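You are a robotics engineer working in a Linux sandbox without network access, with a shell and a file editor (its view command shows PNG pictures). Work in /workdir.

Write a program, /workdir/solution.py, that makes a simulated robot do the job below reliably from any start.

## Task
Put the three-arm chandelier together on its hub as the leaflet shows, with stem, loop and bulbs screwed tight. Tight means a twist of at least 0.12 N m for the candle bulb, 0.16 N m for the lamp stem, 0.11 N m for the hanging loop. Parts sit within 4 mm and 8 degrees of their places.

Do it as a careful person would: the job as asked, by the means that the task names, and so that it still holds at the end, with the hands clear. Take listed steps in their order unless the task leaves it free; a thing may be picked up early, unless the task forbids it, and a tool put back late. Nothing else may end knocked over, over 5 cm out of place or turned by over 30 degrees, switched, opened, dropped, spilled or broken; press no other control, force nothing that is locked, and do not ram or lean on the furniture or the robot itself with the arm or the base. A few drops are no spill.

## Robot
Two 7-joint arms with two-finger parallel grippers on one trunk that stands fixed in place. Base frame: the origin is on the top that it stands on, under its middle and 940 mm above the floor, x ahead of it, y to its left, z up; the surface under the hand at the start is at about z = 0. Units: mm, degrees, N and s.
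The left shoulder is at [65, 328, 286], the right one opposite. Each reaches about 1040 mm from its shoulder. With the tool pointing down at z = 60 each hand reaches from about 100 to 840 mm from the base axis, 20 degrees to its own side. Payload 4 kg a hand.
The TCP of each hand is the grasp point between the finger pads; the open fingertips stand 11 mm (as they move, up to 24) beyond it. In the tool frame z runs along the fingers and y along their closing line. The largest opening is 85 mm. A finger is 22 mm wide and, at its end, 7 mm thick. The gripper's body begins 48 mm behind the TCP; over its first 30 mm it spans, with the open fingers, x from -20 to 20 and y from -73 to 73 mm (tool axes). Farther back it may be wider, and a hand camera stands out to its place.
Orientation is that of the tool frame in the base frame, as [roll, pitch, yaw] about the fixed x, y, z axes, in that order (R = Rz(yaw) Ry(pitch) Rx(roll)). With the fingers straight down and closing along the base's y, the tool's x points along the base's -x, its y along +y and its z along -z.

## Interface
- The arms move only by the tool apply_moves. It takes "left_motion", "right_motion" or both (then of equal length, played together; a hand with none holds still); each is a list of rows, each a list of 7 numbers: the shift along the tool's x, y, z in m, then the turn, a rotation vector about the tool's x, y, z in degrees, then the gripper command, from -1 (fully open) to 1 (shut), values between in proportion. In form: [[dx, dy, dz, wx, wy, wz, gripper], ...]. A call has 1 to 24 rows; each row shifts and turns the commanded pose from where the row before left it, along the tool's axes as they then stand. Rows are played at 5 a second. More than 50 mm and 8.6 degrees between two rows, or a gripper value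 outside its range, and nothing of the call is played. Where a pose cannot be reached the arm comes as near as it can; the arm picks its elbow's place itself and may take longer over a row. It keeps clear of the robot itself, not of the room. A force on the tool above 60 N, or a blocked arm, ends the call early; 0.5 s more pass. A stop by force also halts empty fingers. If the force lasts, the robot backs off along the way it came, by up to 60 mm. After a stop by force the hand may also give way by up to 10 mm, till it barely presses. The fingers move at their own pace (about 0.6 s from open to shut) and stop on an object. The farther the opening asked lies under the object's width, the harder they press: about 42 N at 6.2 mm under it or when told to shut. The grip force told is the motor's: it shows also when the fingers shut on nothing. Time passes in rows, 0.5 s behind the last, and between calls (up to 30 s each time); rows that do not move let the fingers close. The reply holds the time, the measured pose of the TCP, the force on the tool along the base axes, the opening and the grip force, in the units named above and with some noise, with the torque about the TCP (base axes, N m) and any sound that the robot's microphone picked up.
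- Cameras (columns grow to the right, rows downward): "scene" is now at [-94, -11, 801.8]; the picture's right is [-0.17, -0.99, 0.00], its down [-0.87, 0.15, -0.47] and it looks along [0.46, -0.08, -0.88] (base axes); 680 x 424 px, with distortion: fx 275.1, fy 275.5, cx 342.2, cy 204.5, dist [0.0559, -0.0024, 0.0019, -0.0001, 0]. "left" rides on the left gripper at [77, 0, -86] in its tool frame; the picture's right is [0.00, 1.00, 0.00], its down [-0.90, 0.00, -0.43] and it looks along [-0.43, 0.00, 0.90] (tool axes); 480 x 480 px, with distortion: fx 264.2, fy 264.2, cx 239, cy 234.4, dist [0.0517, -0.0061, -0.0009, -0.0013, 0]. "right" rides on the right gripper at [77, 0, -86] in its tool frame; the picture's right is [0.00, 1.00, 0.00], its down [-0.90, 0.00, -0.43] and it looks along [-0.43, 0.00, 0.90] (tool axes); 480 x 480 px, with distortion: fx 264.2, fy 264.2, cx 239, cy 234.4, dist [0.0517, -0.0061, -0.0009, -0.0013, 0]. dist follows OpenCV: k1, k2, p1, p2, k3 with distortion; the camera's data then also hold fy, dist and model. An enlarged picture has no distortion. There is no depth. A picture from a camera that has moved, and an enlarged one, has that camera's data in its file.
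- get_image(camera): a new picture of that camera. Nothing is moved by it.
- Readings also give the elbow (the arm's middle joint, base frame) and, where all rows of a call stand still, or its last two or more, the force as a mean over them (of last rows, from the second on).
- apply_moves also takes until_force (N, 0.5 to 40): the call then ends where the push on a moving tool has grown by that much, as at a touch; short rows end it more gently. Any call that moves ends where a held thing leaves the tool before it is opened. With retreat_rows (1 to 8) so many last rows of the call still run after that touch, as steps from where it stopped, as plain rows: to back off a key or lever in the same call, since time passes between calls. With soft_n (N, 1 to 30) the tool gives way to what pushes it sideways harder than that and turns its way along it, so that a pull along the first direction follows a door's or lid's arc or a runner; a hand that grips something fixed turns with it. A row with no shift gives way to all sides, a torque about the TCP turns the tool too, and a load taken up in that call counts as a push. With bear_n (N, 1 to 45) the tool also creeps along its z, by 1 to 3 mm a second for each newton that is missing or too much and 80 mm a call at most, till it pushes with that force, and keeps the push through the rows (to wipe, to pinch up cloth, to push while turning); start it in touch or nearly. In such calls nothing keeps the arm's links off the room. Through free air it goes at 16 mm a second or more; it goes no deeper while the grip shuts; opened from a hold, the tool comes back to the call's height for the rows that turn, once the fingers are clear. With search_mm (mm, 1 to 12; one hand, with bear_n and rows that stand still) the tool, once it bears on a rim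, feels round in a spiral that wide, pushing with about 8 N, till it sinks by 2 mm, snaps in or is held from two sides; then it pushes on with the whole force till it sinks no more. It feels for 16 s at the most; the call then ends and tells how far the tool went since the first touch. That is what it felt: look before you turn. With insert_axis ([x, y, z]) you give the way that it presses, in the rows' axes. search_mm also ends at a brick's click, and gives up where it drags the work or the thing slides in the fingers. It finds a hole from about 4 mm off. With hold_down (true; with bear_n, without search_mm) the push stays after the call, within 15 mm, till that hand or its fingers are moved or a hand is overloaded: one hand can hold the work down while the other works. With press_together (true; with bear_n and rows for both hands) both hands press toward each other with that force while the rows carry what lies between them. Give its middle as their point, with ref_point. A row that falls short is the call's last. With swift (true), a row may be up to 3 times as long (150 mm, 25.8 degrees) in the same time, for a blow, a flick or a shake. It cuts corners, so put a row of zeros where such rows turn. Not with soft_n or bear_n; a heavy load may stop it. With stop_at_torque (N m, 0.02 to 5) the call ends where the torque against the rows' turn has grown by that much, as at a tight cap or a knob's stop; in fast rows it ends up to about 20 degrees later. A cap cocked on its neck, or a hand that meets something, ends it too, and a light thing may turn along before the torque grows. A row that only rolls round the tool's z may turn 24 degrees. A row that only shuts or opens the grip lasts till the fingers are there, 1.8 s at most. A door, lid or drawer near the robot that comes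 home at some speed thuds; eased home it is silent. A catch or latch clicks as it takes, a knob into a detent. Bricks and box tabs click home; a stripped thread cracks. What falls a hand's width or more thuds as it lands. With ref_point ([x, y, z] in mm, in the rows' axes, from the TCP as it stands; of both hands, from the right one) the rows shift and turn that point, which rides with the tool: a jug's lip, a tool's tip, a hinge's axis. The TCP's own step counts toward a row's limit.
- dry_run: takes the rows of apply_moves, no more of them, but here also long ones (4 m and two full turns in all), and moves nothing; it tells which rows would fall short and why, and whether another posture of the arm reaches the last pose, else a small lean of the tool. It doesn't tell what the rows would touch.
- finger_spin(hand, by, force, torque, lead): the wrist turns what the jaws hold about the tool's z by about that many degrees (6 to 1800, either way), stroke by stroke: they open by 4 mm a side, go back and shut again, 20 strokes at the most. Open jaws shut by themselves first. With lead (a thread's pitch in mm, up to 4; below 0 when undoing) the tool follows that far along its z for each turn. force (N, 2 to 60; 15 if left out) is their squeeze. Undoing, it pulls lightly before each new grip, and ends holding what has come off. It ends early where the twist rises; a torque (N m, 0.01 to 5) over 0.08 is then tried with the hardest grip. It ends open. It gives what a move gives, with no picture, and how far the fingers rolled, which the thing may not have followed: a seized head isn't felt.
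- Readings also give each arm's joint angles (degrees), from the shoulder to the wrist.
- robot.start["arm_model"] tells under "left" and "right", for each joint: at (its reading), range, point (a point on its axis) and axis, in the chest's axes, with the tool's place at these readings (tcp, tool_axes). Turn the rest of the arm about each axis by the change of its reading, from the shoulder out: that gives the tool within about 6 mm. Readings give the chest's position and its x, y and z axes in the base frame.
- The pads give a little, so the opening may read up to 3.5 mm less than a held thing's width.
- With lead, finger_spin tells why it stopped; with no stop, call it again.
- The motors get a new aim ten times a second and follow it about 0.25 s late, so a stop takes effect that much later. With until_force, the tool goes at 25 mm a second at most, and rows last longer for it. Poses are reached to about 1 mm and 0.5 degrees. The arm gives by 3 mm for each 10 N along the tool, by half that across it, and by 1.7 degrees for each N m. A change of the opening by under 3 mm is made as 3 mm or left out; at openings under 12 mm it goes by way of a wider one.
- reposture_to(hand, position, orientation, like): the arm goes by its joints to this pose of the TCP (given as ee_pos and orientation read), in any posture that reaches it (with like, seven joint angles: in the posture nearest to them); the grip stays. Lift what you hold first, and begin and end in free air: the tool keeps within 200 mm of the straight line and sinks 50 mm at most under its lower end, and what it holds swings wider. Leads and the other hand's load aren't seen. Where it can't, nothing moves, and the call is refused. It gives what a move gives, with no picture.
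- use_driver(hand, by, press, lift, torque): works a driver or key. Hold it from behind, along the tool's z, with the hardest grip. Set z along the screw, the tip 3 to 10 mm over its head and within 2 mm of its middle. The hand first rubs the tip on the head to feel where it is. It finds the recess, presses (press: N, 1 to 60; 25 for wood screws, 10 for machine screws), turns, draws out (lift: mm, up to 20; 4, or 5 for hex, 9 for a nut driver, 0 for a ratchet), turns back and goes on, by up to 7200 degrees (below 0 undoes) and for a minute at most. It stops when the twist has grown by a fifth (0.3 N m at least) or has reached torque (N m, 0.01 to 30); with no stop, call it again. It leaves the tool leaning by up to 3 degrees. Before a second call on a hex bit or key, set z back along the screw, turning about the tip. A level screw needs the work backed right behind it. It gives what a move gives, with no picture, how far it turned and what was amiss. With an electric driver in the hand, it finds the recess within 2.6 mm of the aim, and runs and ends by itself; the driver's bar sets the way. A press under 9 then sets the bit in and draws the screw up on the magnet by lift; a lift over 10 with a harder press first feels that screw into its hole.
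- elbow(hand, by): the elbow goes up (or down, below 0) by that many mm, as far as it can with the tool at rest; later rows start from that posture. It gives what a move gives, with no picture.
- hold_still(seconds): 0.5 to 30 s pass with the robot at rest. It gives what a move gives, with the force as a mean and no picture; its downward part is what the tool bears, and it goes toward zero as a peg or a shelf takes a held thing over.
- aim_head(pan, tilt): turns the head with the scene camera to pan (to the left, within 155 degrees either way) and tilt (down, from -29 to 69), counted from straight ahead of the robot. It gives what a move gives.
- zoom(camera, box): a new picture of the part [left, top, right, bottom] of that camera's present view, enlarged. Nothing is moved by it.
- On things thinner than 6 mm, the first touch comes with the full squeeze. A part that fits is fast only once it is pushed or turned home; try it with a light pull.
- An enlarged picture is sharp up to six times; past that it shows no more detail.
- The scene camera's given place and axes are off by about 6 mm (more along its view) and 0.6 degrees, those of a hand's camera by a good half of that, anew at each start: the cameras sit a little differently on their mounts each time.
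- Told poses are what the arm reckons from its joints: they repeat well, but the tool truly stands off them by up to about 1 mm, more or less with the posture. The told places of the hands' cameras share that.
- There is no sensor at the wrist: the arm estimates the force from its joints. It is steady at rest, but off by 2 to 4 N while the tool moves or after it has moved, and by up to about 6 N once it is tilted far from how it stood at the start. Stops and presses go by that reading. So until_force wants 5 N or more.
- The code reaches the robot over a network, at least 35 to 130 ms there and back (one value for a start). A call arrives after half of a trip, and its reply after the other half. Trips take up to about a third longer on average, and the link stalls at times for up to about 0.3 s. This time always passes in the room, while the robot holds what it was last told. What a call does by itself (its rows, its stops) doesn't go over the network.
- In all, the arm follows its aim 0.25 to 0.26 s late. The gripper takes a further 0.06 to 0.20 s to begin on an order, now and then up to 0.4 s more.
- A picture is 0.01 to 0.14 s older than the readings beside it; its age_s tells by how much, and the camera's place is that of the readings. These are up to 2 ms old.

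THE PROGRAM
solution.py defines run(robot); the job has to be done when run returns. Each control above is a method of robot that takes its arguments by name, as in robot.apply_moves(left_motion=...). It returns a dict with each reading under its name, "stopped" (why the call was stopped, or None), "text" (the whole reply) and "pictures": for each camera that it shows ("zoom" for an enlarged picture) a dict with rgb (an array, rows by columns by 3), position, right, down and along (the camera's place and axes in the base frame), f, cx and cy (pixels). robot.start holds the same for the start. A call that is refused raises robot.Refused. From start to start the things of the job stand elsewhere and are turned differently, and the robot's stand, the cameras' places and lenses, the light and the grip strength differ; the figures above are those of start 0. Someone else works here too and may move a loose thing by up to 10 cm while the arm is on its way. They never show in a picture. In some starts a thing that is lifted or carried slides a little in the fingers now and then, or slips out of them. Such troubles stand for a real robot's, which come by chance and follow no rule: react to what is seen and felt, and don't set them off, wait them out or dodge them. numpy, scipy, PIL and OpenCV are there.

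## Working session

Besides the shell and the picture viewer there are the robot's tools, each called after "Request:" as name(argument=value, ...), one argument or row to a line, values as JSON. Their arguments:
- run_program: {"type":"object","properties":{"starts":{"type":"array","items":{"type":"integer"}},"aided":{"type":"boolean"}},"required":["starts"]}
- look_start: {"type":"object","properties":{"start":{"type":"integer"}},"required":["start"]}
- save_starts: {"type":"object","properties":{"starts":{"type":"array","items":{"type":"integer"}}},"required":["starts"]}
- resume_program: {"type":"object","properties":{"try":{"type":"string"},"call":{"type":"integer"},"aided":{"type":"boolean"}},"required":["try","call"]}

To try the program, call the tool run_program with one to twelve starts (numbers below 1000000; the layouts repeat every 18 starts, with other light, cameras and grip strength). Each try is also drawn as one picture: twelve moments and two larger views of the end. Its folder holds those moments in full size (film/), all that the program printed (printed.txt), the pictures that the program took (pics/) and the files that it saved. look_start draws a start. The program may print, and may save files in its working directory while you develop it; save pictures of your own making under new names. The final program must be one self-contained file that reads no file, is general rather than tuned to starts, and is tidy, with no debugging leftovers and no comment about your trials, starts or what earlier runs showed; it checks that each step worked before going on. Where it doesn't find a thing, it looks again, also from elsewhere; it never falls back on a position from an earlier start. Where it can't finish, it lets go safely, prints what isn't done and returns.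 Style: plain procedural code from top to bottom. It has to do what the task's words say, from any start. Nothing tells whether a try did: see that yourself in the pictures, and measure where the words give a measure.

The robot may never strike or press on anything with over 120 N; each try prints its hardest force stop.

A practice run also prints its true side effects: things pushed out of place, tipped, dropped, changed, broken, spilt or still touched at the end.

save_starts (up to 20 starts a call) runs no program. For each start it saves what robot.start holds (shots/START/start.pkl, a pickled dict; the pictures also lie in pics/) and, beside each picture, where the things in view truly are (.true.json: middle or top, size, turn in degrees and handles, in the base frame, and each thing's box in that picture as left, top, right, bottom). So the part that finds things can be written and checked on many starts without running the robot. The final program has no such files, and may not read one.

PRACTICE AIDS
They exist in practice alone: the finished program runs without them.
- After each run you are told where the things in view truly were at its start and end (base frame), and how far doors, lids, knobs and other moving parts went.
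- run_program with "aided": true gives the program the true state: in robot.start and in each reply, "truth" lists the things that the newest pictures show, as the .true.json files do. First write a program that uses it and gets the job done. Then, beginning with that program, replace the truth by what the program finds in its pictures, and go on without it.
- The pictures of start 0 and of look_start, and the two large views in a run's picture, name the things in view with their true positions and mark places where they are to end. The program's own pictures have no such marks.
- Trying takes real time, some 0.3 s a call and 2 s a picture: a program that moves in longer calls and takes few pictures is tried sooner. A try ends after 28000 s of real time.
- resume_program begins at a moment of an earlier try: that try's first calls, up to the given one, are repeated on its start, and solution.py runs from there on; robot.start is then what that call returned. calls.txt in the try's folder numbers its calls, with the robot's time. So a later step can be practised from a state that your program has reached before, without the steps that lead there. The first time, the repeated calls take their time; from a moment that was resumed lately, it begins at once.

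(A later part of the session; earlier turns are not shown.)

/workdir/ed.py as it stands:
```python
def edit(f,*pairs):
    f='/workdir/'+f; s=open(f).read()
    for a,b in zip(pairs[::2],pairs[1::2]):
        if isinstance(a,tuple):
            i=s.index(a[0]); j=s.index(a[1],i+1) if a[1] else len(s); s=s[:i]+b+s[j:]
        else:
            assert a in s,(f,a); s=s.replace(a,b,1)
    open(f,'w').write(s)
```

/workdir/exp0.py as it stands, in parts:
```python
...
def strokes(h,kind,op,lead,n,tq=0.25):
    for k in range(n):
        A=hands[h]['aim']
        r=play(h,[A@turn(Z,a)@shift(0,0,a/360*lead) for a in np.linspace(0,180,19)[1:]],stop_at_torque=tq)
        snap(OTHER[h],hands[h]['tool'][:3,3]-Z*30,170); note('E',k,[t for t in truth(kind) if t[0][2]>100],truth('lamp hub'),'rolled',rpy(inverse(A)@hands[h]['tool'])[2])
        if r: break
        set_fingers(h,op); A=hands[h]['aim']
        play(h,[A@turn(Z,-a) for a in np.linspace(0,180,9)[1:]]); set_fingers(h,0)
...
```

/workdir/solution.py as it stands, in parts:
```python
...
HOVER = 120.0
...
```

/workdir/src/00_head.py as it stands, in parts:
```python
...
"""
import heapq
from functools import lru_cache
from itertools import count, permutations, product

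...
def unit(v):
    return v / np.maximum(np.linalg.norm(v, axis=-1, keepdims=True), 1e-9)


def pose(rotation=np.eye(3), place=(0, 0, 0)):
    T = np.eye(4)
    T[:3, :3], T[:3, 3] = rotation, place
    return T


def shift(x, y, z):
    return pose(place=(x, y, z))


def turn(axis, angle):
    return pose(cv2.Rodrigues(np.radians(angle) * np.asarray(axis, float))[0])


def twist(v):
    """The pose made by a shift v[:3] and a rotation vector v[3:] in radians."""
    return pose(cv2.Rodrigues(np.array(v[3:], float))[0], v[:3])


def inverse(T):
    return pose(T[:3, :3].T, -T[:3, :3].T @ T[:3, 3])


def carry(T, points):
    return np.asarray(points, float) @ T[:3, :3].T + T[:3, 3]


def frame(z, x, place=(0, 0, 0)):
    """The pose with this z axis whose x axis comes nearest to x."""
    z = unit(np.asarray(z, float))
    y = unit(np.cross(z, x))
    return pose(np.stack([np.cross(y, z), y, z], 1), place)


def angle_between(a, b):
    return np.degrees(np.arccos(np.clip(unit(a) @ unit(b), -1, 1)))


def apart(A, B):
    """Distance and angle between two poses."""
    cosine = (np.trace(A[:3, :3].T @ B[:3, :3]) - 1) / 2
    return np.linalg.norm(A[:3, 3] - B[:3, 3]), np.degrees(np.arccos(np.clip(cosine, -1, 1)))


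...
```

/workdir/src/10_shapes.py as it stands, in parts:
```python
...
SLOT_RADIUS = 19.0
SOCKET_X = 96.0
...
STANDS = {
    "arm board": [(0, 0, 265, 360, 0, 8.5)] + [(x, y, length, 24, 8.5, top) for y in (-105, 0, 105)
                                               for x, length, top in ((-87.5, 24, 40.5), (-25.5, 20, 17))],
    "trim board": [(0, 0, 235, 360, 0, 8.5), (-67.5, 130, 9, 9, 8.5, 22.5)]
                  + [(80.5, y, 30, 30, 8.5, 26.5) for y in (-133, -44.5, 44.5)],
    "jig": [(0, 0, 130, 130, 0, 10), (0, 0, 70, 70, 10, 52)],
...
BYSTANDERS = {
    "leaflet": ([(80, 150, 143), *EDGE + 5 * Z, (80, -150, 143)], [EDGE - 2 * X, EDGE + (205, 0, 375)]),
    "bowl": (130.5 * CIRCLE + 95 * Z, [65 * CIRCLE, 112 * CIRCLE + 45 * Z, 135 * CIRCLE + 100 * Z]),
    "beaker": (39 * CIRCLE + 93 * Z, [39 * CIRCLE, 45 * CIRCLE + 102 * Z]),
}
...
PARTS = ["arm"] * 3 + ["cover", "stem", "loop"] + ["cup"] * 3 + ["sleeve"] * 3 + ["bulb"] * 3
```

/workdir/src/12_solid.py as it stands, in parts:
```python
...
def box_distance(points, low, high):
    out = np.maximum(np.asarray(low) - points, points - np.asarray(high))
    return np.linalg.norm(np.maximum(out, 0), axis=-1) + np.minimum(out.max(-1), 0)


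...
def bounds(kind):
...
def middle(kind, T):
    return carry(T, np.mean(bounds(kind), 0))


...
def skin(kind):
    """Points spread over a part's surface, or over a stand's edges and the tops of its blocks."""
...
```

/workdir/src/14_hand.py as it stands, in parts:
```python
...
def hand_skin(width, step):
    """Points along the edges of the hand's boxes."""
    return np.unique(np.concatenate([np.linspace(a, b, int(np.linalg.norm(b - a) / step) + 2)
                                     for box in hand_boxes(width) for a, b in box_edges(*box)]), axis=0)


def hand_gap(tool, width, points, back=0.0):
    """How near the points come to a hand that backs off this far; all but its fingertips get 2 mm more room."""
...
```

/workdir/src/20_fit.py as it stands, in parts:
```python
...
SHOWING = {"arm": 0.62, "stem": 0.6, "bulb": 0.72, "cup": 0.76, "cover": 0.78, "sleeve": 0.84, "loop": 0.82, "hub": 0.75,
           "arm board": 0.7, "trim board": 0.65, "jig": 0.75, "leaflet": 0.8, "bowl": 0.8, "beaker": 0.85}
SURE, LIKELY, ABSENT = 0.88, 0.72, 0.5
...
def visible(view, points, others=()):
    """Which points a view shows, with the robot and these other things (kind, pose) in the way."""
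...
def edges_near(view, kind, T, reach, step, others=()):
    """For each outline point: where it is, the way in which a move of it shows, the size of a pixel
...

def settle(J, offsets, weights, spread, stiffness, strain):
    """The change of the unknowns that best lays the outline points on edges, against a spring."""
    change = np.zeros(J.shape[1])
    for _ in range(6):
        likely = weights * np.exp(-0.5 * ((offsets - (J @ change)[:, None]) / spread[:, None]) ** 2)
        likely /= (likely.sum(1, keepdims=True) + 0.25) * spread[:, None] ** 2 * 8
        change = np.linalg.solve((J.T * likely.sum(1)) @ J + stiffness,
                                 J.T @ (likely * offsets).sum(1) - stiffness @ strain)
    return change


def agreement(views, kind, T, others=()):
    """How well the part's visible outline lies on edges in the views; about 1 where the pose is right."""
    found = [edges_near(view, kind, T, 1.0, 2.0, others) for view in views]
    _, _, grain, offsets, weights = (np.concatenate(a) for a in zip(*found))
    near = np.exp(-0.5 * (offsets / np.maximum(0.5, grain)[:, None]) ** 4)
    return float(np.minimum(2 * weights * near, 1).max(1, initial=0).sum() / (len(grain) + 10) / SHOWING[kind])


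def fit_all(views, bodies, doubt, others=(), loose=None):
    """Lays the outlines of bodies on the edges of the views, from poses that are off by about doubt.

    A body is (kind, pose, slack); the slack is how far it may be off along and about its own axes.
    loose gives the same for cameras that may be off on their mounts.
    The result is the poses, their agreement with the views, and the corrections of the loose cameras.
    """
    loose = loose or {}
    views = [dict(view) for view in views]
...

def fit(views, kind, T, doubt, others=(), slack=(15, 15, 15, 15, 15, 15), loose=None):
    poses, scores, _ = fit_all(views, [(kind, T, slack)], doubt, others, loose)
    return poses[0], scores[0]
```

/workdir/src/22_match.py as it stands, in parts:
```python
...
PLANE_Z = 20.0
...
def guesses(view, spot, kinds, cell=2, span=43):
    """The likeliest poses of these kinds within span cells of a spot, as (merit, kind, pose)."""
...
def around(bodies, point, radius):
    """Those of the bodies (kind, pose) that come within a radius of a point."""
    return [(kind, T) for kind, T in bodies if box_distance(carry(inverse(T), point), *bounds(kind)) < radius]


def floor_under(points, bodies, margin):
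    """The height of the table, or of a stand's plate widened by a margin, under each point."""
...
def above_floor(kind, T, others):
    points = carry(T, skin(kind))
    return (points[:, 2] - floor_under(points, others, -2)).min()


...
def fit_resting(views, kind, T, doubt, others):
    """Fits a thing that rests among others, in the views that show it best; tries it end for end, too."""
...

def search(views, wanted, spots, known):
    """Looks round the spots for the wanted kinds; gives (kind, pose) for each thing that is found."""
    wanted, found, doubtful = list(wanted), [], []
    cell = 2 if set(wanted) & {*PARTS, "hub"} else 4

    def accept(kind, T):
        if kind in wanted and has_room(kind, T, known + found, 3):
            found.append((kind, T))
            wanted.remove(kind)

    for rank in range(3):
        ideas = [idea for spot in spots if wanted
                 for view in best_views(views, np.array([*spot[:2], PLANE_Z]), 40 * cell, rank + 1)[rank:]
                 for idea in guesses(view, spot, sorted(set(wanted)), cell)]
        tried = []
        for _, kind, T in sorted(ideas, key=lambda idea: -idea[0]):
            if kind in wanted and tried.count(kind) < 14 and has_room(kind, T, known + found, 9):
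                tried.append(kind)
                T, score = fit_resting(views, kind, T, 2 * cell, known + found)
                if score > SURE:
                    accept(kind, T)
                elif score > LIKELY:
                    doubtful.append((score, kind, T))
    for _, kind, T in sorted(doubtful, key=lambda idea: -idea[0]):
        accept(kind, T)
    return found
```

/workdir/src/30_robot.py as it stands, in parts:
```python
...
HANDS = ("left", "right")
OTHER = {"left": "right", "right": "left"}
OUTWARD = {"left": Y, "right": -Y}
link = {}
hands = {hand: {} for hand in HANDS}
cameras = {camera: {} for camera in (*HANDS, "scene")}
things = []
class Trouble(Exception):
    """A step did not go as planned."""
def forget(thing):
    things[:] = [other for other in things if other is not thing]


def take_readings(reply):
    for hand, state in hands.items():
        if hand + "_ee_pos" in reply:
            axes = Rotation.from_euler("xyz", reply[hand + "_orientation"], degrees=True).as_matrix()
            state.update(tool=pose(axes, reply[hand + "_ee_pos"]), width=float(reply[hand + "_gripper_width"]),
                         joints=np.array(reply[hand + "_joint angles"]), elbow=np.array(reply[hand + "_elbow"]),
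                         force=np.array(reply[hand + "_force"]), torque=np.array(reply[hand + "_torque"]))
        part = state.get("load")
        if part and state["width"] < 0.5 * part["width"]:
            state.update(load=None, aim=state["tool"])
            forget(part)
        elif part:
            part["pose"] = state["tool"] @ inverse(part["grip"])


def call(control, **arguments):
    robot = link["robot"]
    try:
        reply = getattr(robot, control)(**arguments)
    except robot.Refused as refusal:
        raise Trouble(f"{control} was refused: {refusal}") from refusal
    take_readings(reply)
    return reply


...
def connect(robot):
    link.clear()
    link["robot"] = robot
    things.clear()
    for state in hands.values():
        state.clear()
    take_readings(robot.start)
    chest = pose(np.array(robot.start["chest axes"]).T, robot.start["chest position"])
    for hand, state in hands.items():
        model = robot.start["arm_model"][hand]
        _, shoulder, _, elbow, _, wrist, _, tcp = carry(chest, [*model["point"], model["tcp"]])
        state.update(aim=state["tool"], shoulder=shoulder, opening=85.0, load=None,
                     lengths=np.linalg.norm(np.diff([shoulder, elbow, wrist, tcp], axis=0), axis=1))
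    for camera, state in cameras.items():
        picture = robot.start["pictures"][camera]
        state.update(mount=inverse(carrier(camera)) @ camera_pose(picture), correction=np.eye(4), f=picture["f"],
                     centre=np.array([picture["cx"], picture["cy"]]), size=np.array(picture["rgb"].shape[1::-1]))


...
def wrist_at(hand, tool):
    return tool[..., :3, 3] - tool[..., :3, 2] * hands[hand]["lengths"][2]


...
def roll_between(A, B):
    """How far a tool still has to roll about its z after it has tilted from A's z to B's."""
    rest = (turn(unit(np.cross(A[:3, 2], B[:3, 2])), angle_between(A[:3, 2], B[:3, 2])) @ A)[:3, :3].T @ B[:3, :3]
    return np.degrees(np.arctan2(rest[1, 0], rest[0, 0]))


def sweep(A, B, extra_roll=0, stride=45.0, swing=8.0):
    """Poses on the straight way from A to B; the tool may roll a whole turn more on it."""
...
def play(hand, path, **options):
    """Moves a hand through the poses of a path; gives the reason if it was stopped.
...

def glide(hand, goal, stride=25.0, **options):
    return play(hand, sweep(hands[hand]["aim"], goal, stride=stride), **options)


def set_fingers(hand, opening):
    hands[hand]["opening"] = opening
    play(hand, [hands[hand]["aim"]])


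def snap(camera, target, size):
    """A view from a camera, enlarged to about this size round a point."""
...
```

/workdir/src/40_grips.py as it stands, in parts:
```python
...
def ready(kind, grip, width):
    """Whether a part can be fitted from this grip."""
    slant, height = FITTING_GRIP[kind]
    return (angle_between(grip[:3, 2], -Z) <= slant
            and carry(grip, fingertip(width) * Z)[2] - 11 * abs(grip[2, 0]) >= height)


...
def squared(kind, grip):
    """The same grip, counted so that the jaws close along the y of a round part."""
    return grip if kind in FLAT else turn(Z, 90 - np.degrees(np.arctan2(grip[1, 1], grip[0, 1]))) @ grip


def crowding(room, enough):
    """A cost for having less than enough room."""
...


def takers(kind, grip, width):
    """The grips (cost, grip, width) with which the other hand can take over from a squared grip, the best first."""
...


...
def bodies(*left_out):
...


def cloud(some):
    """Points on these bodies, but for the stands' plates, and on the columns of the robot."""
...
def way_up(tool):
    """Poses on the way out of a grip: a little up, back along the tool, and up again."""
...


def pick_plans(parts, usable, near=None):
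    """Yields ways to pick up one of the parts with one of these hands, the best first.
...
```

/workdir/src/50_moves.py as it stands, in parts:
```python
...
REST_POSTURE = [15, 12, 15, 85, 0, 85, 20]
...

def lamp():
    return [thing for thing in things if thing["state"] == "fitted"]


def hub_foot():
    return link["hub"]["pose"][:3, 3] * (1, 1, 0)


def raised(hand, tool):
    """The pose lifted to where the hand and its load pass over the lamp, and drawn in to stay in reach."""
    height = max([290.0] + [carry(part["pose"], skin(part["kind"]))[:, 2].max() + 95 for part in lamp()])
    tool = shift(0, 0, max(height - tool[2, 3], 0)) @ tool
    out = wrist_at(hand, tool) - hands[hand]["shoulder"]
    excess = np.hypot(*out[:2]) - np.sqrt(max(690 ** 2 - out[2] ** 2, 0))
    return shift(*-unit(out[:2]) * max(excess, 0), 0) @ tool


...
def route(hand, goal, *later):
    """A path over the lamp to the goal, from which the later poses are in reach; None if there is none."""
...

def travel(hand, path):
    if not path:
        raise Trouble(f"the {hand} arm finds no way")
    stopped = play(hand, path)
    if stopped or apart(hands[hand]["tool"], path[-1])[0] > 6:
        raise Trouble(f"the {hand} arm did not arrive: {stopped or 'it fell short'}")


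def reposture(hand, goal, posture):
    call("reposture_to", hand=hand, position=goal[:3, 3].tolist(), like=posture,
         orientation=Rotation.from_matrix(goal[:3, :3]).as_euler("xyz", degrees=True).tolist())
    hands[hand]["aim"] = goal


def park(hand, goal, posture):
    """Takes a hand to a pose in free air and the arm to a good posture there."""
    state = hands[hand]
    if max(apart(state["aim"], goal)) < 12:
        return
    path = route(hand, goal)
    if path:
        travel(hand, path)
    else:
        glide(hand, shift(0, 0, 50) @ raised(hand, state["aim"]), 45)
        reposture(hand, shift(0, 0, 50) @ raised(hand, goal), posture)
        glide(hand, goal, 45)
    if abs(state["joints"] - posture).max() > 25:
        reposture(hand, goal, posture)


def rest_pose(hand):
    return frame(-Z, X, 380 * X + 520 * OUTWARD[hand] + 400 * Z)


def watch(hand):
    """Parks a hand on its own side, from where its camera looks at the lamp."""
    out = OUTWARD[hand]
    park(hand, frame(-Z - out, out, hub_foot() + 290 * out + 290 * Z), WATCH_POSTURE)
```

View /workdir/tmp/m.png

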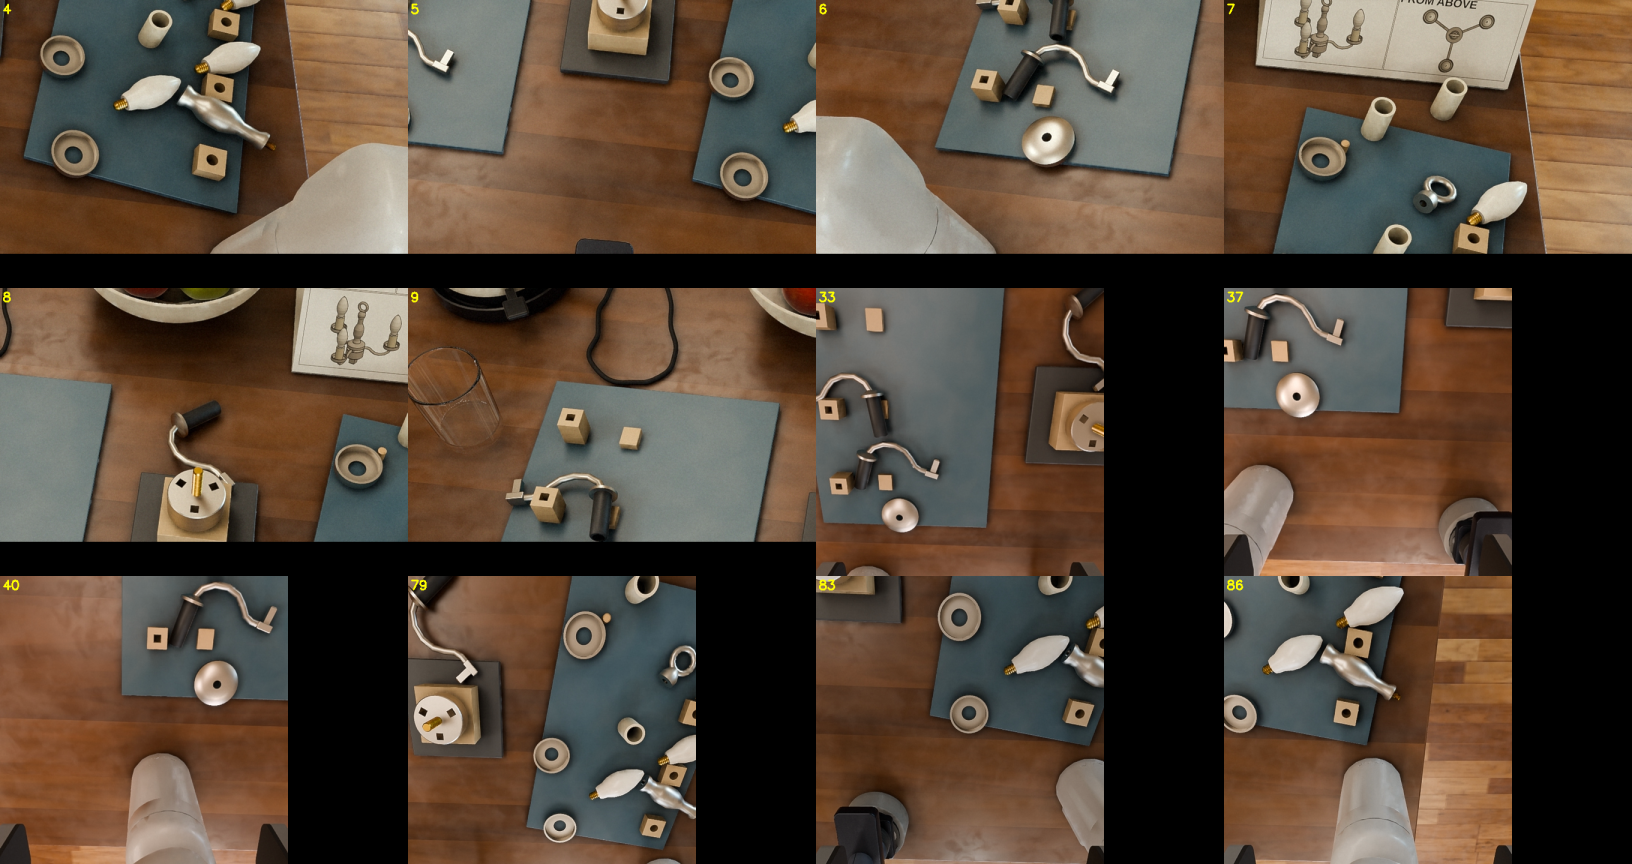

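```bash
cd /workdir && python3 - <<'E'
from ed import edit
edit('src/00_head.py','import heapq\n','import heapq\nfrom collections import Counter\n','from itertools import count,','from itertools import accumulate, count,')
edit('src/20_fit.py','"leaflet": 0.8,','"leaflet": 0.95,',
('def fit_all(','def fit(views'),'''def fit_all(views, seen, doubt, others=(), loose=None):
    """Lays the outlines of things on the edges of the views, from poses that are off by about doubt.

    Each is given as (kind, pose, slack); the slack is how far it may be off along and about its own axes, or None
    if it rides on the one before it. loose gives the slack of cameras that may be off on their mounts.
    The result is the poses, their agreement with the views, and the corrections of the loose cameras.
    """
    loose = loose or {}
    views = [dict(view) for view in views]
    kinds, poses, slacks = (list(a) for a in zip(*seen))
    leaders = [b for b, slack in enumerate(slacks) if slack]
    group = [n - 1 for n in accumulate(bool(slack) for slack in slacks)]
    slack = np.array([*filter(None, slacks)] + [(0.2,) * 3 + (0.06,) * 3] * len(views) + list(loose.values()), float)
    stiffness = np.diag((slack * np.repeat([1, np.pi / 180], 3)).ravel() ** -2)
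    mount = {camera: len(leaders) + len(views) + k for k, camera in enumerate(loose)}
    strain = np.zeros(slack.shape)

    def beside(b):
        return [*others, *(pair for k, pair in enumerate(zip(kinds, poses)) if k != b)]

    for spread in [*np.geomspace(doubt, 0.3, 2 + int(2.5 * np.log(doubt / 0.3))), 0.22]:
        rows = []
        centres = [pose(poses[b][:3, :3], middle(kinds[b], poses[b])) for b in leaders]
        for b, v in np.ndindex(len(seen), len(views)):
            points, way, grain, offsets, weights = edges_near(views[v], kinds[b], poses[b], 3 * spread,
                                                              3.0 if spread > 0.6 else 1.5, beside(b))
            J = np.zeros((len(points), *slack.shape))
            J[:, group[b]] = leverage(centres[group[b]], points, way)
            J[:, len(leaders) + v] = -leverage(views[v]["eye"], points, way)
            if views[v]["camera"] in mount:
                J[:, mount[views[v]["camera"]]] = J[:, len(leaders) + v]
            rows.append((J.reshape(len(points), slack.size), offsets, weights, np.maximum(spread, 0.8 * grain)))
        change = settle(*(np.concatenate(a) for a in zip(*rows)), stiffness, strain.ravel()).reshape(-1, 6)
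        strain += change
        poses = [centres[g] @ twist(change[g]) @ inverse(centres[g]) @ T for g, T in zip(group, poses)]
        poses = [frame(T[:3, 2], T[:3, 0], T[:3, 3]) for T in poses]
        for view, own in zip(views, change[len(leaders):]):
            view["eye"] = view["eye"] @ twist(own + (change[mount[view["camera"]]] if view["camera"] in mount else 0))
    scores = [agreement(views, kinds[b], poses[b], beside(b)) for b in range(len(seen))]
    return poses, scores, {camera: twist(strain[k]) for camera, k in mount.items()}


''',
'def settle(J','''def leverage(T, points, ways):
    """How far each point goes along its way for a small shift and turn of a pose, in that pose's axes."""
    points, ways = carry(inverse(T), points), ways @ T[:3, :3]
    return np.c_[ways, np.cross(points, ways)]


def settle(J''')
edit('src/30_robot.py',
('        part = state.get("load")','def call('),'''    for state in hands.values():
        part = state.get("load")
        if part and state["width"] < 1.5:
            state.update(load=None, aim=state["tool"])
            forget(part)
            raise Trouble(f"the {part['kind']} slipped out of the fingers")
        if part:
            part["pose"] = state["tool"] @ inverse(part["grip"])


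''',
'def take_readings','''def known(state, *kinds):
    """The things that are "loose", "held" or "fitted"; only those of these kinds, if any are given."""
    return [thing for thing in things if thing["state"] == state and (thing["kind"] in kinds or not kinds)]


def take_readings''',
'''def glide(hand, goal, stride=25.0, **options):
    return play(hand, sweep(hands[hand]["aim"], goal, stride=stride), **options)''',
'''def glide(hand, goal, stride=25.0, **options):
    return play(hand, sweep(hands[hand]["aim"], goal, stride=stride) + [goal], **options)''',
'link["robot"] = robot\n','link.update(robot=robot, surveys=0)\n')
edit('src/22_match.py',('def search(views, wanted, spots, known)',None),open('/workdir/src/22_match.py').read().split('def search(')[1].join(['def search(','']).replace('known','present'))
edit('src/50_moves.py',('def lamp():','def hub_foot'),'','for part in lamp()','for part in known("fitted")',
('def travel(','def reposture'),'''def travel(hand, path):
    stopped = play(hand, path)
    if stopped or apart(hands[hand]["tool"], path[-1])[0] > 6:
        raise Trouble(f"the {hand} arm did not arrive: {stopped or 'it fell short'}")


def go_to(hand, goal, *later):
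    """Takes a hand to the goal if that and the later poses are in reach; tells whether they are."""
    path = route(hand, goal, *later)
    if path:
        travel(hand, path)
    return bool(path)


''',
'''    path = route(hand, goal)
    if path:
        travel(hand, path)
    else:
''','''    if not go_to(hand, goal):
''',
('def rest_pose','def watch'),'''def rest(hand):
    """Parks a hand well out of the way."""
    park(hand, frame(-Z, X, 380 * X + 520 * OUTWARD[hand] + 400 * Z), REST_POSTURE)


''')
E
cat > src/55_survey.py <<'E'
# ---------------------------------------------------------------- looking the work over

def grid(centre, xs, ys):
    return [centre + x * X + y * Y for x in xs for y in ys]


def view_from(hand, tool, target, *sizes):
    """The hand's views of a target from this pose; none if the pose is out of reach."""
    return [snap(hand, target, size) for size in sizes] if go_to(hand, tool) else []


def correct_camera(camera, views, seen, doubt, slack):
    """Finds how a camera sits on its mount from its views of known things."""
    poses, scores, corrections = fit_all(views, seen, doubt, loose={camera: slack})
    cameras[camera]["correction"] = cameras[camera]["correction"] @ corrections[camera]
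    for view in views:
        view["eye"] = view["eye"] @ corrections[camera]
    return poses[0], scores[0]


def circle_hub(hand, T):
    """Measures the hub and corrects the hand's camera by looking from all sides; None if no hub is there."""
    out, views, score = OUTWARD[hand], [], 0
    cameras[hand]["correction"] = np.eye(4)
    for z, x, distance in ((-Z, X, 240), (-Z, X, 90), (-Z, -out, 90), (-Z, -X, 90), (-Z, -X - out, 240),
                           (-Z - 0.6 * out, -X, 110), (0.5 * X - Z, -out, 110)):
        views += view_from(hand, frame(z, x, T[:3, 3]) @ shift(0, 0, -distance), T[:3, 3] + 5 * Z, 120)
        if len(views) == 1:
            T = max(guesses(views[0], T[:3, 3], ["hub"], span=20), key=lambda idea: idea[0])[2]
            for doubt in (4, 2):
                T, score = fit(views, "hub", T, doubt, slack=(10, 10, 5, 0.5, 0.5, 15))
        elif views:
            for doubt in (4 if len(views) < 4 else 2, 0.5):
                T, score = correct_camera(hand, views, [("hub", T, (10, 10, 10, 1, 1, 5))], doubt, (4, 4, 4, 0.5, 0.5, 0.5))
        if score < ABSENT:
            break
    rest(hand)
    return T if score > LIKELY and len(views) > 4 else None


def find_hub():
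    """Looks for the hub with the head, first where it gazes and then round about, and measures it with both hands."""
    eye = cameras["scene"]["mount"]
    for centre in grid(eye[:3, 3] - eye[:3, 2] * eye[2, 3] / eye[2, 2], (0, 200), (0, 300, -300)):
        view = snap("scene", centre, 450)
        ideas = [idea for spot in grid(centre, (-140, 0, 140), (-210, -70, 70, 210))
                 for idea in guesses(view, spot, ["hub"])]
        T = max(ideas, key=lambda idea: idea[0])[2]
        for hand in HANDS:
            T = None if T is None else circle_hub(hand, T)
        if T is not None:
            return T
    raise Trouble("the hub is not to be seen")


def take_stock(views, kinds, spots):
    """Keeps those loose things of these kinds that are plainly where they were, and searches for the rest."""
    for thing in known("loose", *kinds):
        thing["pose"], score = fit_resting(views, thing["kind"], thing["pose"], 3, bodies(thing))
        if score < SURE:
            forget(thing)
    wanted = (Counter(kinds) - Counter(thing["kind"] for thing in things)).elements()
    things.extend([dict(kind=kind, pose=T, state="loose") for kind, T in search(views, wanted, spots, bodies())])


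def survey():
    """Looks over the whole table with all three cameras, each time from other places than the time before."""
    spread = (1, 1.25, 0.75)[link["surveys"] % 3]
    centre, close, wide = hub_foot() + PLANE_Z * Z, [], []
    clear_hands()
    for hand in HANDS:
        out = OUTWARD[hand]
        for x, y in spread * np.array([(0, 340), (-180, 340), (-180, 150), (0, 150), (160, 150), (160, 340)]):
            spot = centre + x * X + y * out
            close += view_from(hand, frame(-Z, X, spot + 370 * Z - 0.25 * x * X), spot, 400)
        for y in (130, 340):
            tool = frame(0.45 * X - Z, X, centre + 100 * X + y * out + 370 * Z)
            wide += view_from(hand, tool, tool[:3, 3], 2000)
        rest(hand)
    head = [snap("scene", spot, 290 * spread) for spot in grid(centre, (-140 * spread, 140 * spread),
                                                               (-300 * spread, 0, 300 * spread))]
    take_stock(close + wide, list(STANDS), grid(centre, (0,), (-260, 0, 260)))
    stands = [(kind, T) for kind, T in bodies() if kind in (*STANDS, "hub")]
    link["area"] = ConvexHull(np.concatenate([carry(T, skin(kind))[:, :2] for kind, T in stands])).equations
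    if link["surveys"] == 0:
        correct_camera("scene", head, [(*stand, (0.3,) * 3 + (0.05,) * 3) for stand in stands], 8, (8, 8, 8, 0.8, 0.8, 0.8))
    take_stock(close + wide + head, [*BYSTANDERS, "beaker"], grid(centre, (-140, 100, 340), range(-600, 601, 240)))
    reach = 360 if link["surveys"] else 240
    take_stock(close + head, PARTS, grid(centre, range(-reach, reach + 1, 120), range(-reach - 180, reach + 181, 120)))
    link.update(surveys=link["surveys"] + 1, fresh=True)


def get_bearings():
    """Finds the hub, its jig and the parts."""
    things.clear()
    link["surveys"] = 0
    clear_hands()
    link["hub"] = dict(kind="hub", pose=find_hub(), state="fitted")
    things.append(link["hub"])
    survey()
    if not known("loose", "jig"):
        raise Trouble("the hub's jig is not to be seen")
    link["hub"]["parent"] = known("loose", "jig")[0]
    link["hub"]["parent"]["state"] = "fitted"


def family(thing):
    """A thing of the lamp and all that rides on it."""
    return [thing] + [rider for other in known("fitted") if other.get("parent") is thing for rider in family(other)]


def relocate(thing, T):
    change = T @ inverse(thing["pose"])
    for member in family(thing):
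        moved = change @ member["pose"]
        member["pose"] = frame(moved[:3, 2], moved[:3, 0], moved[:3, 3])


def all_views(target, size):
    return [snap(camera, target, size) for camera in cameras]


def other_cameras(hand):
    """The slack of the other cameras against the one by which this hand is guided."""
    return {OTHER[hand]: (2, 2, 2, 0.1, 0.1, 0.1), "scene": (3, 3, 3, 0.1, 0.1, 0.1)}


def as_one(thing, slack):
    return [(member["kind"], member["pose"], slack if member is thing else None) for member in family(thing)]


def follow_lamp(hand, parent):
    """Finds the loose jig again, and on it the parent, which has some play. Both hands are watching."""
    jig = link["hub"]["parent"]
    views = all_views(hub_foot() + 30 * Z, 330)
    T, score = fit_resting(views, "jig", jig["pose"], 4, bodies(jig))
    if score < LIKELY:
        found = search(views, ["jig"], [hub_foot()], [])
        if not found:
            raise Trouble("the lamp is not where it was")
        T = min((found[0][1] @ turn(Z, a) for a in range(0, 360, 90)), key=lambda T: apart(T, jig["pose"])[1])
    relocate(jig, T)
    views = all_views(middle(parent["kind"], parent["pose"]), 170)
    poses, scores, _ = fit_all(views, as_one(parent, (4, 4, 2, 1, 1, 3)), 4, bodies(*family(parent)), other_cameras(hand))
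    if max(scores) < ABSENT:
        raise Trouble(f"the {parent['kind']} is not where it was")
    relocate(parent, poses[0])


E
cat > src/60_pick.py <<'E'
# ---------------------------------------------------------------- picking up and passing on

def look_closely(part, views):
    """Fits a loose part and its neighbours anew; those that are no longer there are forgotten."""
    centre = middle(part["kind"], part["pose"])
    for thing in known("loose", *PARTS, *STANDS):
        kind, T = thing["kind"], thing["pose"]
        if around([(kind, T)], centre, 150):
            others = around(bodies(thing), middle(kind, T), 130)
            slack = (5,) * 6 if thing is part else (1.5,) * 6 if kind in PARTS else (1.5, 1.5, 0.1, 0.02, 0.02, 0.3)
            fitted, score = fit(views, kind, T, 3, others, slack)
            shown = max(visible(view, carry(T, skin(kind)[::9]), others).mean() for view in views)
            if score > ABSENT:
                thing["pose"] = fitted
            elif thing is part or kind in PARTS and shown > 0.8 and not link["fresh"]:
                forget(thing)
                raise Trouble(f"the {kind} is no longer where it was")


def put_on_floor(part, view):
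    """Takes out what is left of the error in depth, where a part rests on the table or a board."""
    height = above_floor(part["kind"], part["pose"], bodies(part))
    sight = middle(part["kind"], part["pose"]) - view["eye"][:3, 3]
    if abs(height) < 2.5:
        part["pose"] = pose(place=-0.7 * height * sight / sight[2]) @ part["pose"]


def choose_pick(parts, usable, near=None):
    """The best plan for picking up one of the parts that an arm can follow; the other arm makes way for it."""
    refused = []
    for plan in pick_plans(parts, usable, near):
        hand, tool = plan["hand"], plan["pose"] @ plan["grip"]
        if not any(hand == other and max(apart(tool, T)) < 14 for other, T in refused):
            if min((point - hub_foot()) @ OUTWARD[hand] for point in (tool[:3, 3], wrist_at(hand, tool))) < 60:
                rest(OTHER[hand])
            if route(hand, tool @ shift(0, 0, -HOVER), tool):
                hands[hand]["opening"] = plan["opening"]
                return plan
            refused.append((hand, tool))
            if len(refused) > 30:
                break
    return None


def aim_at(parts):
    """Brings a hand over one of the parts, looking at it on the way; gives the plan for gripping it."""
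    plan = choose_pick(parts, HANDS)
    if not plan:
        raise Trouble(f"no hand can get at the {parts[0]['kind']}")
    hand, part, tool = plan["hand"], plan["part"], plan["pose"] @ plan["grip"]
    hover, centre = tool @ shift(0, 0, -HOVER), middle(part["kind"], part["pose"])
    aside = 130 * unit(tool[:3, 1] * (1, 1, 0))
    aside *= 1 if aside @ (hub_foot() + 200 * OUTWARD[hand] - hover[:3, 3]) > 0 else -1
    views = view_from(hand, raised(hand, pose(place=aside) @ hover), centre, 400, 170)
    if not go_to(hand, hover, tool):
        raise Trouble(f"the {hand} arm cannot reach the {part['kind']}")
    views.append(snap(hand, centre, 200))
    look_closely(part, views)
    put_on_floor(part, views[-1])
    plan = choose_pick([part], [hand], tool)
    if not plan:
        raise Trouble(f"the {part['kind']} has to be gripped in another way")
    return plan


def take_hold(hand, part, grip, width):
    """Shuts the fingers on a part, and opens them again if they do not feel it."""
    state = hands[hand]
    opening = state["opening"]
    set_fingers(hand, 0)
    if not max(width - 6, 2) < state["width"] < width + 3:
        set_fingers(hand, opening)
        raise Trouble(f"the fingers missed the {part['kind']}")
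    for other in hands.values():
        other["load"] = part if other is state else None
    part.update(state="held", grip=squared(part["kind"], grip), width=width, setbacks=0)


def let_go(hand, opening):
    hands[hand]["load"]["state"], hands[hand]["load"] = "loose", None
    set_fingers(hand, opening)


def reach_into(hand, tool, kind):
    """Feels the last bit of the way into a grip."""
    for _ in range(2):
        if not glide(hand, tool, 5, until_force=8) or apart(hands[hand]["tool"], tool)[0] < 3:
            return
        glide(hand, hands[hand]["aim"] @ shift(0, 0, -6))
    raise Trouble(f"something is in the way of the grip on the {kind}")


def pick(parts):
    """Picks up one of the parts."""
    plan = aim_at(parts)
    hand, part, tool = plan["hand"], plan["part"], plan["pose"] @ plan["grip"]
    kind, T = part["kind"], part["pose"]
    link["fresh"] = False
    glide(hand, tool @ shift(0, 0, -HOVER))
    try:
        glide(hand, tool @ shift(0, 0, -70))
        now, score = fit([snap(hand, middle(kind, T), 140)], kind, T, 1.5, bodies(part), (1,) * 6)
        if score < ABSENT or apart(now, T)[0] > 3:
            raise Trouble(f"the {kind} has moved")
        reach_into(hand, tool, kind)
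        take_hold(hand, part, plan["grip"], plan["width"])
        glide(hand, way_up(tool)[0], 5)
        travel(hand, way_up(tool)[:5])
    except Trouble:
        if not hands[hand]["load"]:
            forget(part)
        glide(hand, tool @ shift(0, 0, -HOVER))
        raise


def put_down(hand):
    """Lays a hand's load down as flat as the grip allows, where there is the most room."""
    part = hands[hand]["load"]
    kind, held = part["kind"], inverse(part["grip"])
    centre = middle(kind, held)
    shell = np.r_[carry(held, skin(kind)), hand_skin(part["width"], 500)] - centre
    leans = sorted(product(range(-45, 46, 5), range(-20, 21, 5)), key=np.linalg.norm)
    lean = min((frame(-Z, X) @ turn(Y, a) @ turn(X, b) for a, b in leans), key=lambda R: -carry(R, shell)[:, 2].min() // 1)
    points = cloud(bodies(part))[::5, :2]
    spots = grid(hub_foot(), range(-140, 141, 20), range(150, 351, 20))
    for spot, yaw in product(sorted(spots, key=lambda spot: -np.linalg.norm(points - spot[:2], axis=1).min())[:10],
                             (0, 45, -45, 90, -90, 135, -135, 180)):
        height = floor_under(spot[None], bodies(), 0)[0] - carry(lean, shell)[:, 2].min()
        tool = pose(place=spot + height * Z) @ turn(Z, yaw) @ lean @ pose(place=-centre)
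        if all(hand_gap(T, part["width"] + 12, cloud(bodies(part))) > 5 for T in [tool, *way_up(tool)]):
            rest(OTHER[hand])
            if go_to(hand, way_up(tool)[4], tool):
                glide(hand, way_up(tool)[2])
                for goal in (way_up(tool)[0], tool):
                    if glide(hand, goal, 4, until_force=7):
                        break
                let_go(hand, part["width"] + 12)
                forget(part)
                glide(hand, way_up(tool)[4])
                return
    raise Trouble(f"there is no room to put the {kind} down")


def measure(hand, views, part, parent=None):
    """The poses of a part, and of the parent that it goes on, as they stand to this hand."""
    base = as_one(parent, (2, 2, 2, 1, 1, 1)) if parent else []
    others = around(bodies(part, *(family(parent) if parent else ())), part["pose"][:3, 3], 130)
    slides = [(0, 0, 0, 2), (0, 0, 0, 5), (0, 9, 0, 4), (0, 0, 18, 4), (0, 0, -18, 4), (9, 0, 0, 4), (-9, 0, 0, 4)]
    best, best_score = None, ABSENT
    for x, z, angle, doubt in slides:
        T = part["pose"] @ part["grip"] @ shift(x, 0, z) @ turn(Y, angle) @ inverse(part["grip"])
        poses, scores, _ = fit_all(views, [(part["kind"], T, (4, 4, 4, 6, 6, 6)), *base], doubt, others, other_cameras(hand))
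        if scores[0] > best_score:
            best, best_score = poses[:2], scores[0] + 0.03
        if best_score > SURE:
            break
    if not best:
        raise Trouble(f"the {part['kind']} is not to be seen where it should be")
    return best


def meetings(giver, part):
    """Yields ways for the hands to meet at a part, leaning alike and clear of all things: both tools' poses,
    and the taker's grip and its width."""
    taker, points = OTHER[giver], cloud(bodies(part))
    options = takers(part["kind"], part["grip"], part["width"])[:4]
    for height, x, swivel, (_, grip, width) in product((210, 270, 330, 390), (40, 120, -40), (0, 25, -25), options):
        a, b = part["grip"][:3, 2], grip[:3, 2]
        T = (pose(place=hub_foot() + (x, 230, height)) @ turn(Z, swivel) @ frame(OUTWARD[taker], -Z)
             @ inverse(frame(a - b, a + b - 0.01 * grip[:3, 0], (part["grip"] + grip)[:3, 3] / 2)))
        tools = {giver: T @ part["grip"], taker: T @ grip}
        if box_distance(carry(inverse(T), points), *bounds(part["kind"])).min() > 20 and all(
                hand_gap(tool, width + 12, points, 150) > 22
                and 270 < np.linalg.norm(wrist_at(hand, tool) - hands[hand]["shoulder"]) < 700
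                for hand, tool in tools.items()):
            yield tools, grip, width


def hand_over(giver):
    """Passes a hand's load to the other hand, which takes it from above."""
    taker, part = OTHER[giver], hands[giver]["load"]
    kind, opening = part["kind"], part["width"] + 12
    watch(giver)
    for tools, grip, width in meetings(giver, part):
        hands[taker]["opening"] = width + 12
        if all(go_to(hand, tools[hand] @ shift(0, 0, -HOVER), tools[hand]) for hand in HANDS):
            break
    else:
        raise Trouble(f"the hands cannot meet at the {kind}")
    try:
        glide(giver, tools[giver])
        views = all_views(middle(kind, part["pose"]), 150)
        planned = part["grip"]
        part["pose"] = measure(giver, views, part)[0]
        given = inverse(part["pose"]) @ hands[giver]["tool"]
        if apart(given, planned)[0] > 3 or apart(given, planned)[1] > 6:
            part["grip"] = squared(kind, given)
            raise Trouble(f"the {kind} has slid in the fingers")
        tool = measure(taker, views, part)[0] @ grip
        glide(taker, tool @ shift(0, 0, -75))
        reach_into(taker, tool, kind)
        take_hold(taker, part, grip, width)
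        set_fingers(giver, opening)
    finally:
        for hand in sorted(HANDS, key=lambda hand: bool(hands[hand]["load"])):
            glide(hand, tools[hand] @ shift(0, 0, -HOVER))


E
cat > src/70_mount.py <<'E'
# ---------------------------------------------------------------- fitting parts to the lamp
# A joint: the kind of the parent, the seat on it, and the heights over the seat at which the part
# clears the parent and at which it comes to rest, on the seat or on the start of its thread.
# A thread: its pitch, the twist that counts as tight, the turn of a stroke and the opening between strokes.

JOINTS = {"arm": ("hub", (SLOT_RADIUS, 0, 0), 20, 0), "cover": ("hub", (0, 0, 8), 32, 0),
          "stem": ("hub", (0, 0, 24), 16, 4), "loop": ("stem", (0, 0, 100.2), 12, 4),
          "cup": ("arm", (SOCKET_X, 0, 9), 52, 0), "sleeve": ("arm", (SOCKET_X, 0, 12.5), 48.5, 0),
          "bulb": ("arm", (SOCKET_X, 0, 46.5), 14.5, 7.5)}
THREADS = {"stem": (1.5, 0.16, 150, 42), "loop": (1.25, 0.11, 180, 52), "bulb": (2.5, 0.12, 150, 45)}
THREAD_TURN = 1080


def next_joint(kind):
    """The parent for the next part of this kind, and the seat in the parent's frame."""
    parent_kind, place, _, _ = JOINTS[kind]
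    n = len(known("fitted", kind))
    if kind == "arm":
        return link["hub"], turn(Z, 120 * n) @ shift(*place)
    return known("fitted", parent_kind)[n], shift(*place)


def bring_over(hand, parent, seat):
    """Carries a hand's load to over its seat; gives the seat turned to where the hand has the most room."""
    part = hands[hand]["load"]
    kind, grip = part["kind"], part["grip"]
    _, _, stroke, opening = THREADS.get(kind, (0, 0, 0, part["width"] + 10))
    points = cloud(around(bodies(part), carry(parent["pose"], seat[:3, 3]), 260))
    easy = X - 1.2 * OUTWARD[hand]
    options = []
    for yaw in (0,) if kind == "arm" else range(0, 360, 10):
        tools = [parent["pose"] @ seat @ turn(Z, yaw - a) @ grip for a in range(0, stroke + 1, 30)]
        room = min(hand_gap(tool, opening, points, HOVER) for tool in tools)
        strain = max(angle_between(tool[:3, 0], easy) for tool in tools) / 60 + tools[0][:3, 2] @ OUTWARD[hand] * 3
        options.append((min(crowding(room, 20), 8 - room) + strain, yaw, tools))
    for _, yaw, tools in sorted(options, key=lambda option: option[0])[:12]:
        if go_to(hand, shift(0, 0, JOINTS[kind][2] + 25) @ tools[0], *tools):
            return seat @ turn(Z, yaw)
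    raise Trouble(f"the {hand} arm cannot bring the {kind} to its seat")


def insert(hand, parent, seat):
    """Lowers a hand's load onto its seat in stages, looking after each where it has got to."""
    part = hands[hand]["load"]
    kind = part["kind"]
    _, _, clear, touch = JOINTS[kind]
    nudges = [(0, 0), (0, 0), (0.7, 0), (-0.7, 0), (0, 0.7), (0, -0.7)]
    forces = [6, 9, 14]
    for _ in range(20):
        views = all_views(part["pose"][:3, 3] + 5 * Z, 130)
        T, base = measure(hand, views, part, parent)
        part.update(pose=T, grip=inverse(T) @ hands[hand]["tool"])
        x, y, rise = carry(inverse(base @ seat), T[:3, 3])
        off, nudge, options = np.hypot(x, y), (0, 0), {}
        if off < 2.5 and rise < touch + 1.2:
            relocate(parent, base)
            return
        if not (forces and nudges):
            break
        if off < 2.5 and rise < clear - 3:
            heights, options = np.arange(touch - 1, rise, 3)[::-1], dict(until_force=forces.pop(0))
        elif off < 1.2 and clear + 4 < rise < clear + 10:
            heights, options, nudge = np.arange(clear + 3, clear - 6, -2), dict(until_force=6), nudges.pop(0)
        else:
            heights = [clear + 14, clear + 10, clear + 7]
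        goals = [base @ seat @ shift(*nudge, height) @ part["grip"] for height in heights]
        play(hand, sweep(hands[hand]["aim"], goals[0], stride=8) + goals[1:] + goals[-1:], **options)
    raise Trouble(f"the {kind} does not go onto its seat")


def screw(hand, part):
    """Turns a part that rests on its thread, stroke by stroke, until it is tight. The fingers end open.

    The jig would turn along with a tight part, so the last stretch is done in small steps. The twist is the
    drop in the torque when the fingers open, which leaves out the arm's own error.
    """
    state = hands[hand]
    pitch, needed, stroke, opening = THREADS[part["kind"]]
    axis = part["pose"]
    hold = inverse(axis) @ state["aim"]
    turned, at, twists = 0.0, 0.0, [0.0]

    def path(start, end, lead):
        angles = np.linspace(start, end, int(abs(end - start) / 8.3) + 2)[1:]
        return [axis @ turn(Z, -a) @ shift(0, 0, -pitch * min(turned + lead * (a - start), THREAD_TURN) / 360) @ hold
                for a in [*angles, end]]

    wary = False
    while turned < 1.7 * THREAD_TURN:
        step = min(stroke - at, 10 if wary else max(THREAD_TURN - 45 - turned, 10))
        stopped = play(hand, path(at, at + step, 1), **(dict(stop_at_torque=0.25) if step > 10 else {}))
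        if stopped:
            step = np.clip(step + roll_between(path(at, at + step, 1)[-1], state["tool"]), 0, step)
        turned, at = turned + step, at + step
        held = state["torque"][2]
        let_go(hand, opening)
        twists.append(held - state["torque"][2])
        if twists[-1] > needed + 0.1 or min(twists[-2:]) > needed + 0.02:
            return
        wary = stopped or twists[-1] > 0.08
        if at > stroke - 1:
            travel(hand, path(at, at - stroke, 0))
            at -= stroke
        take_hold(hand, part, part["grip"], part["width"])
    raise Trouble(f"the {part['kind']} does not get tight")


def mount(hand):
    """Fits a hand's load to the lamp and checks that it sits right."""
    part = hands[hand]["load"]
    kind = part["kind"]
    parent, seat = next_joint(kind)
    both_watch()
    follow_lamp(hand, parent)
    seat = bring_over(hand, parent, seat)
    above = hands[hand]["aim"]
    try:
        insert(hand, parent, seat)
        if kind in THREADS:
            screw(hand, part)
        else:
            let_go(hand, part["width"] + 10)
    finally:
        if hands[hand]["load"]:
            glide(hand, above, 5, until_force=12)
        else:
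            glide(hand, hands[hand]["aim"] @ shift(0, 0, -70), 15)
    watch(hand)
    part["pose"], base = measure(hand, all_views(middle(kind, part["pose"]), 170), part, parent)
    relocate(parent, base)
    error = inverse(base @ seat) @ part["pose"]
    if np.linalg.norm(error[:3, 3]) > 3.2 or angle_between(error[:3, 2], Z) > 7:
        raise Trouble(f"the {kind} does not sit right")
    part.update(state="fitted", parent=parent)


E
cat > src/90_run.py <<'E'
# ---------------------------------------------------------------- the job

def holder():
    return next((hand for hand in HANDS if hands[hand]["load"]), None)


def add_part(kind):
    """Takes the next part of this kind from wherever it now is to its place in the lamp."""
    if not holder():
        if sum(thing["kind"] in PARTS for thing in things) < len(PARTS) and not (link["fresh"] and known("loose", kind)):
            survey()
        if not known("loose", kind):
            raise Trouble(f"no loose {kind} is to be seen")
        pick(known("loose", kind))
    part = hands[holder()]["load"]
    upright = ready(kind, part["grip"], part["width"])
    part["setbacks"] += 1
    if part["setbacks"] > 3 or not (upright or takers(kind, part["grip"], part["width"])):
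        put_down(holder())
        raise Trouble(f"the {kind} has to be gripped anew")
    if not upright:
        hand_over(holder())
    mount(holder())


def persist(attempts, step, *arguments):
    """Tries a step until it works; tells whether it did."""
    for _ in range(attempts):
        try:
            step(*arguments)
            return True
        except Trouble as trouble:
            print(f"Setback: {trouble}.")
    return False


def finish():
    if holder():
        put_down(holder())
    clear_hands()


def run(robot):
    connect(robot)
    to_do = list(PARTS)
    if persist(3, get_bearings):
        while to_do and persist(10, add_part, to_do[0]):
            to_do.pop(0)
    persist(3, finish)
    print(f"Not done, these parts are not fitted: {', '.join(to_do)}." if to_do else "The chandelier is assembled.")
E
cat >> src/50_moves.py <<'E'
def inner_first():
    """The hands, beginning with the one that is farther over toward the other's side."""
    return sorted(HANDS, key=lambda hand: hands[hand]["tool"][:3, 3] @ OUTWARD[hand])


def both_watch():
    for hand in inner_first():
        watch(hand)


def clear_hands():
    for hand in inner_first():
        rest(hand)


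E
tail -30 src/50_moves.py; grep -n "present" src/22_match.py
```

```text
    if abs(state["joints"] - posture).max() > 25:
        reposture(hand, goal, posture)


def rest(hand):
    """Parks a hand well out of the way."""
    park(hand, frame(-Z, X, 380 * X + 520 * OUTWARD[hand] + 400 * Z), REST_POSTURE)


def watch(hand):
    """Parks a hand on its own side, from where its camera looks at the lamp."""
    out = OUTWARD[hand]
    park(hand, frame(-Z - out, out, hub_foot() + 290 * out + 290 * Z), WATCH_POSTURE)


def inner_first():
    """The hands, beginning with the one that is farther over toward the other's side."""
    return sorted(HANDS, key=lambda hand: hands[hand]["tool"][:3, 3] @ OUTWARD[hand])


def both_watch():
    for hand in inner_first():
        watch(hand)


def clear_hands():
    for hand in inner_first():
        rest(hand)


137:def search(views, wanted, spots, present):
143:        if kind in wanted and has_room(kind, T, present + found, 3):
153:            if kind in wanted and tried.count(kind) < 14 and has_room(kind, T, present + found, 9):
155:                T, score = fit_resting(views, kind, T, 2 * cell, present + found)
```

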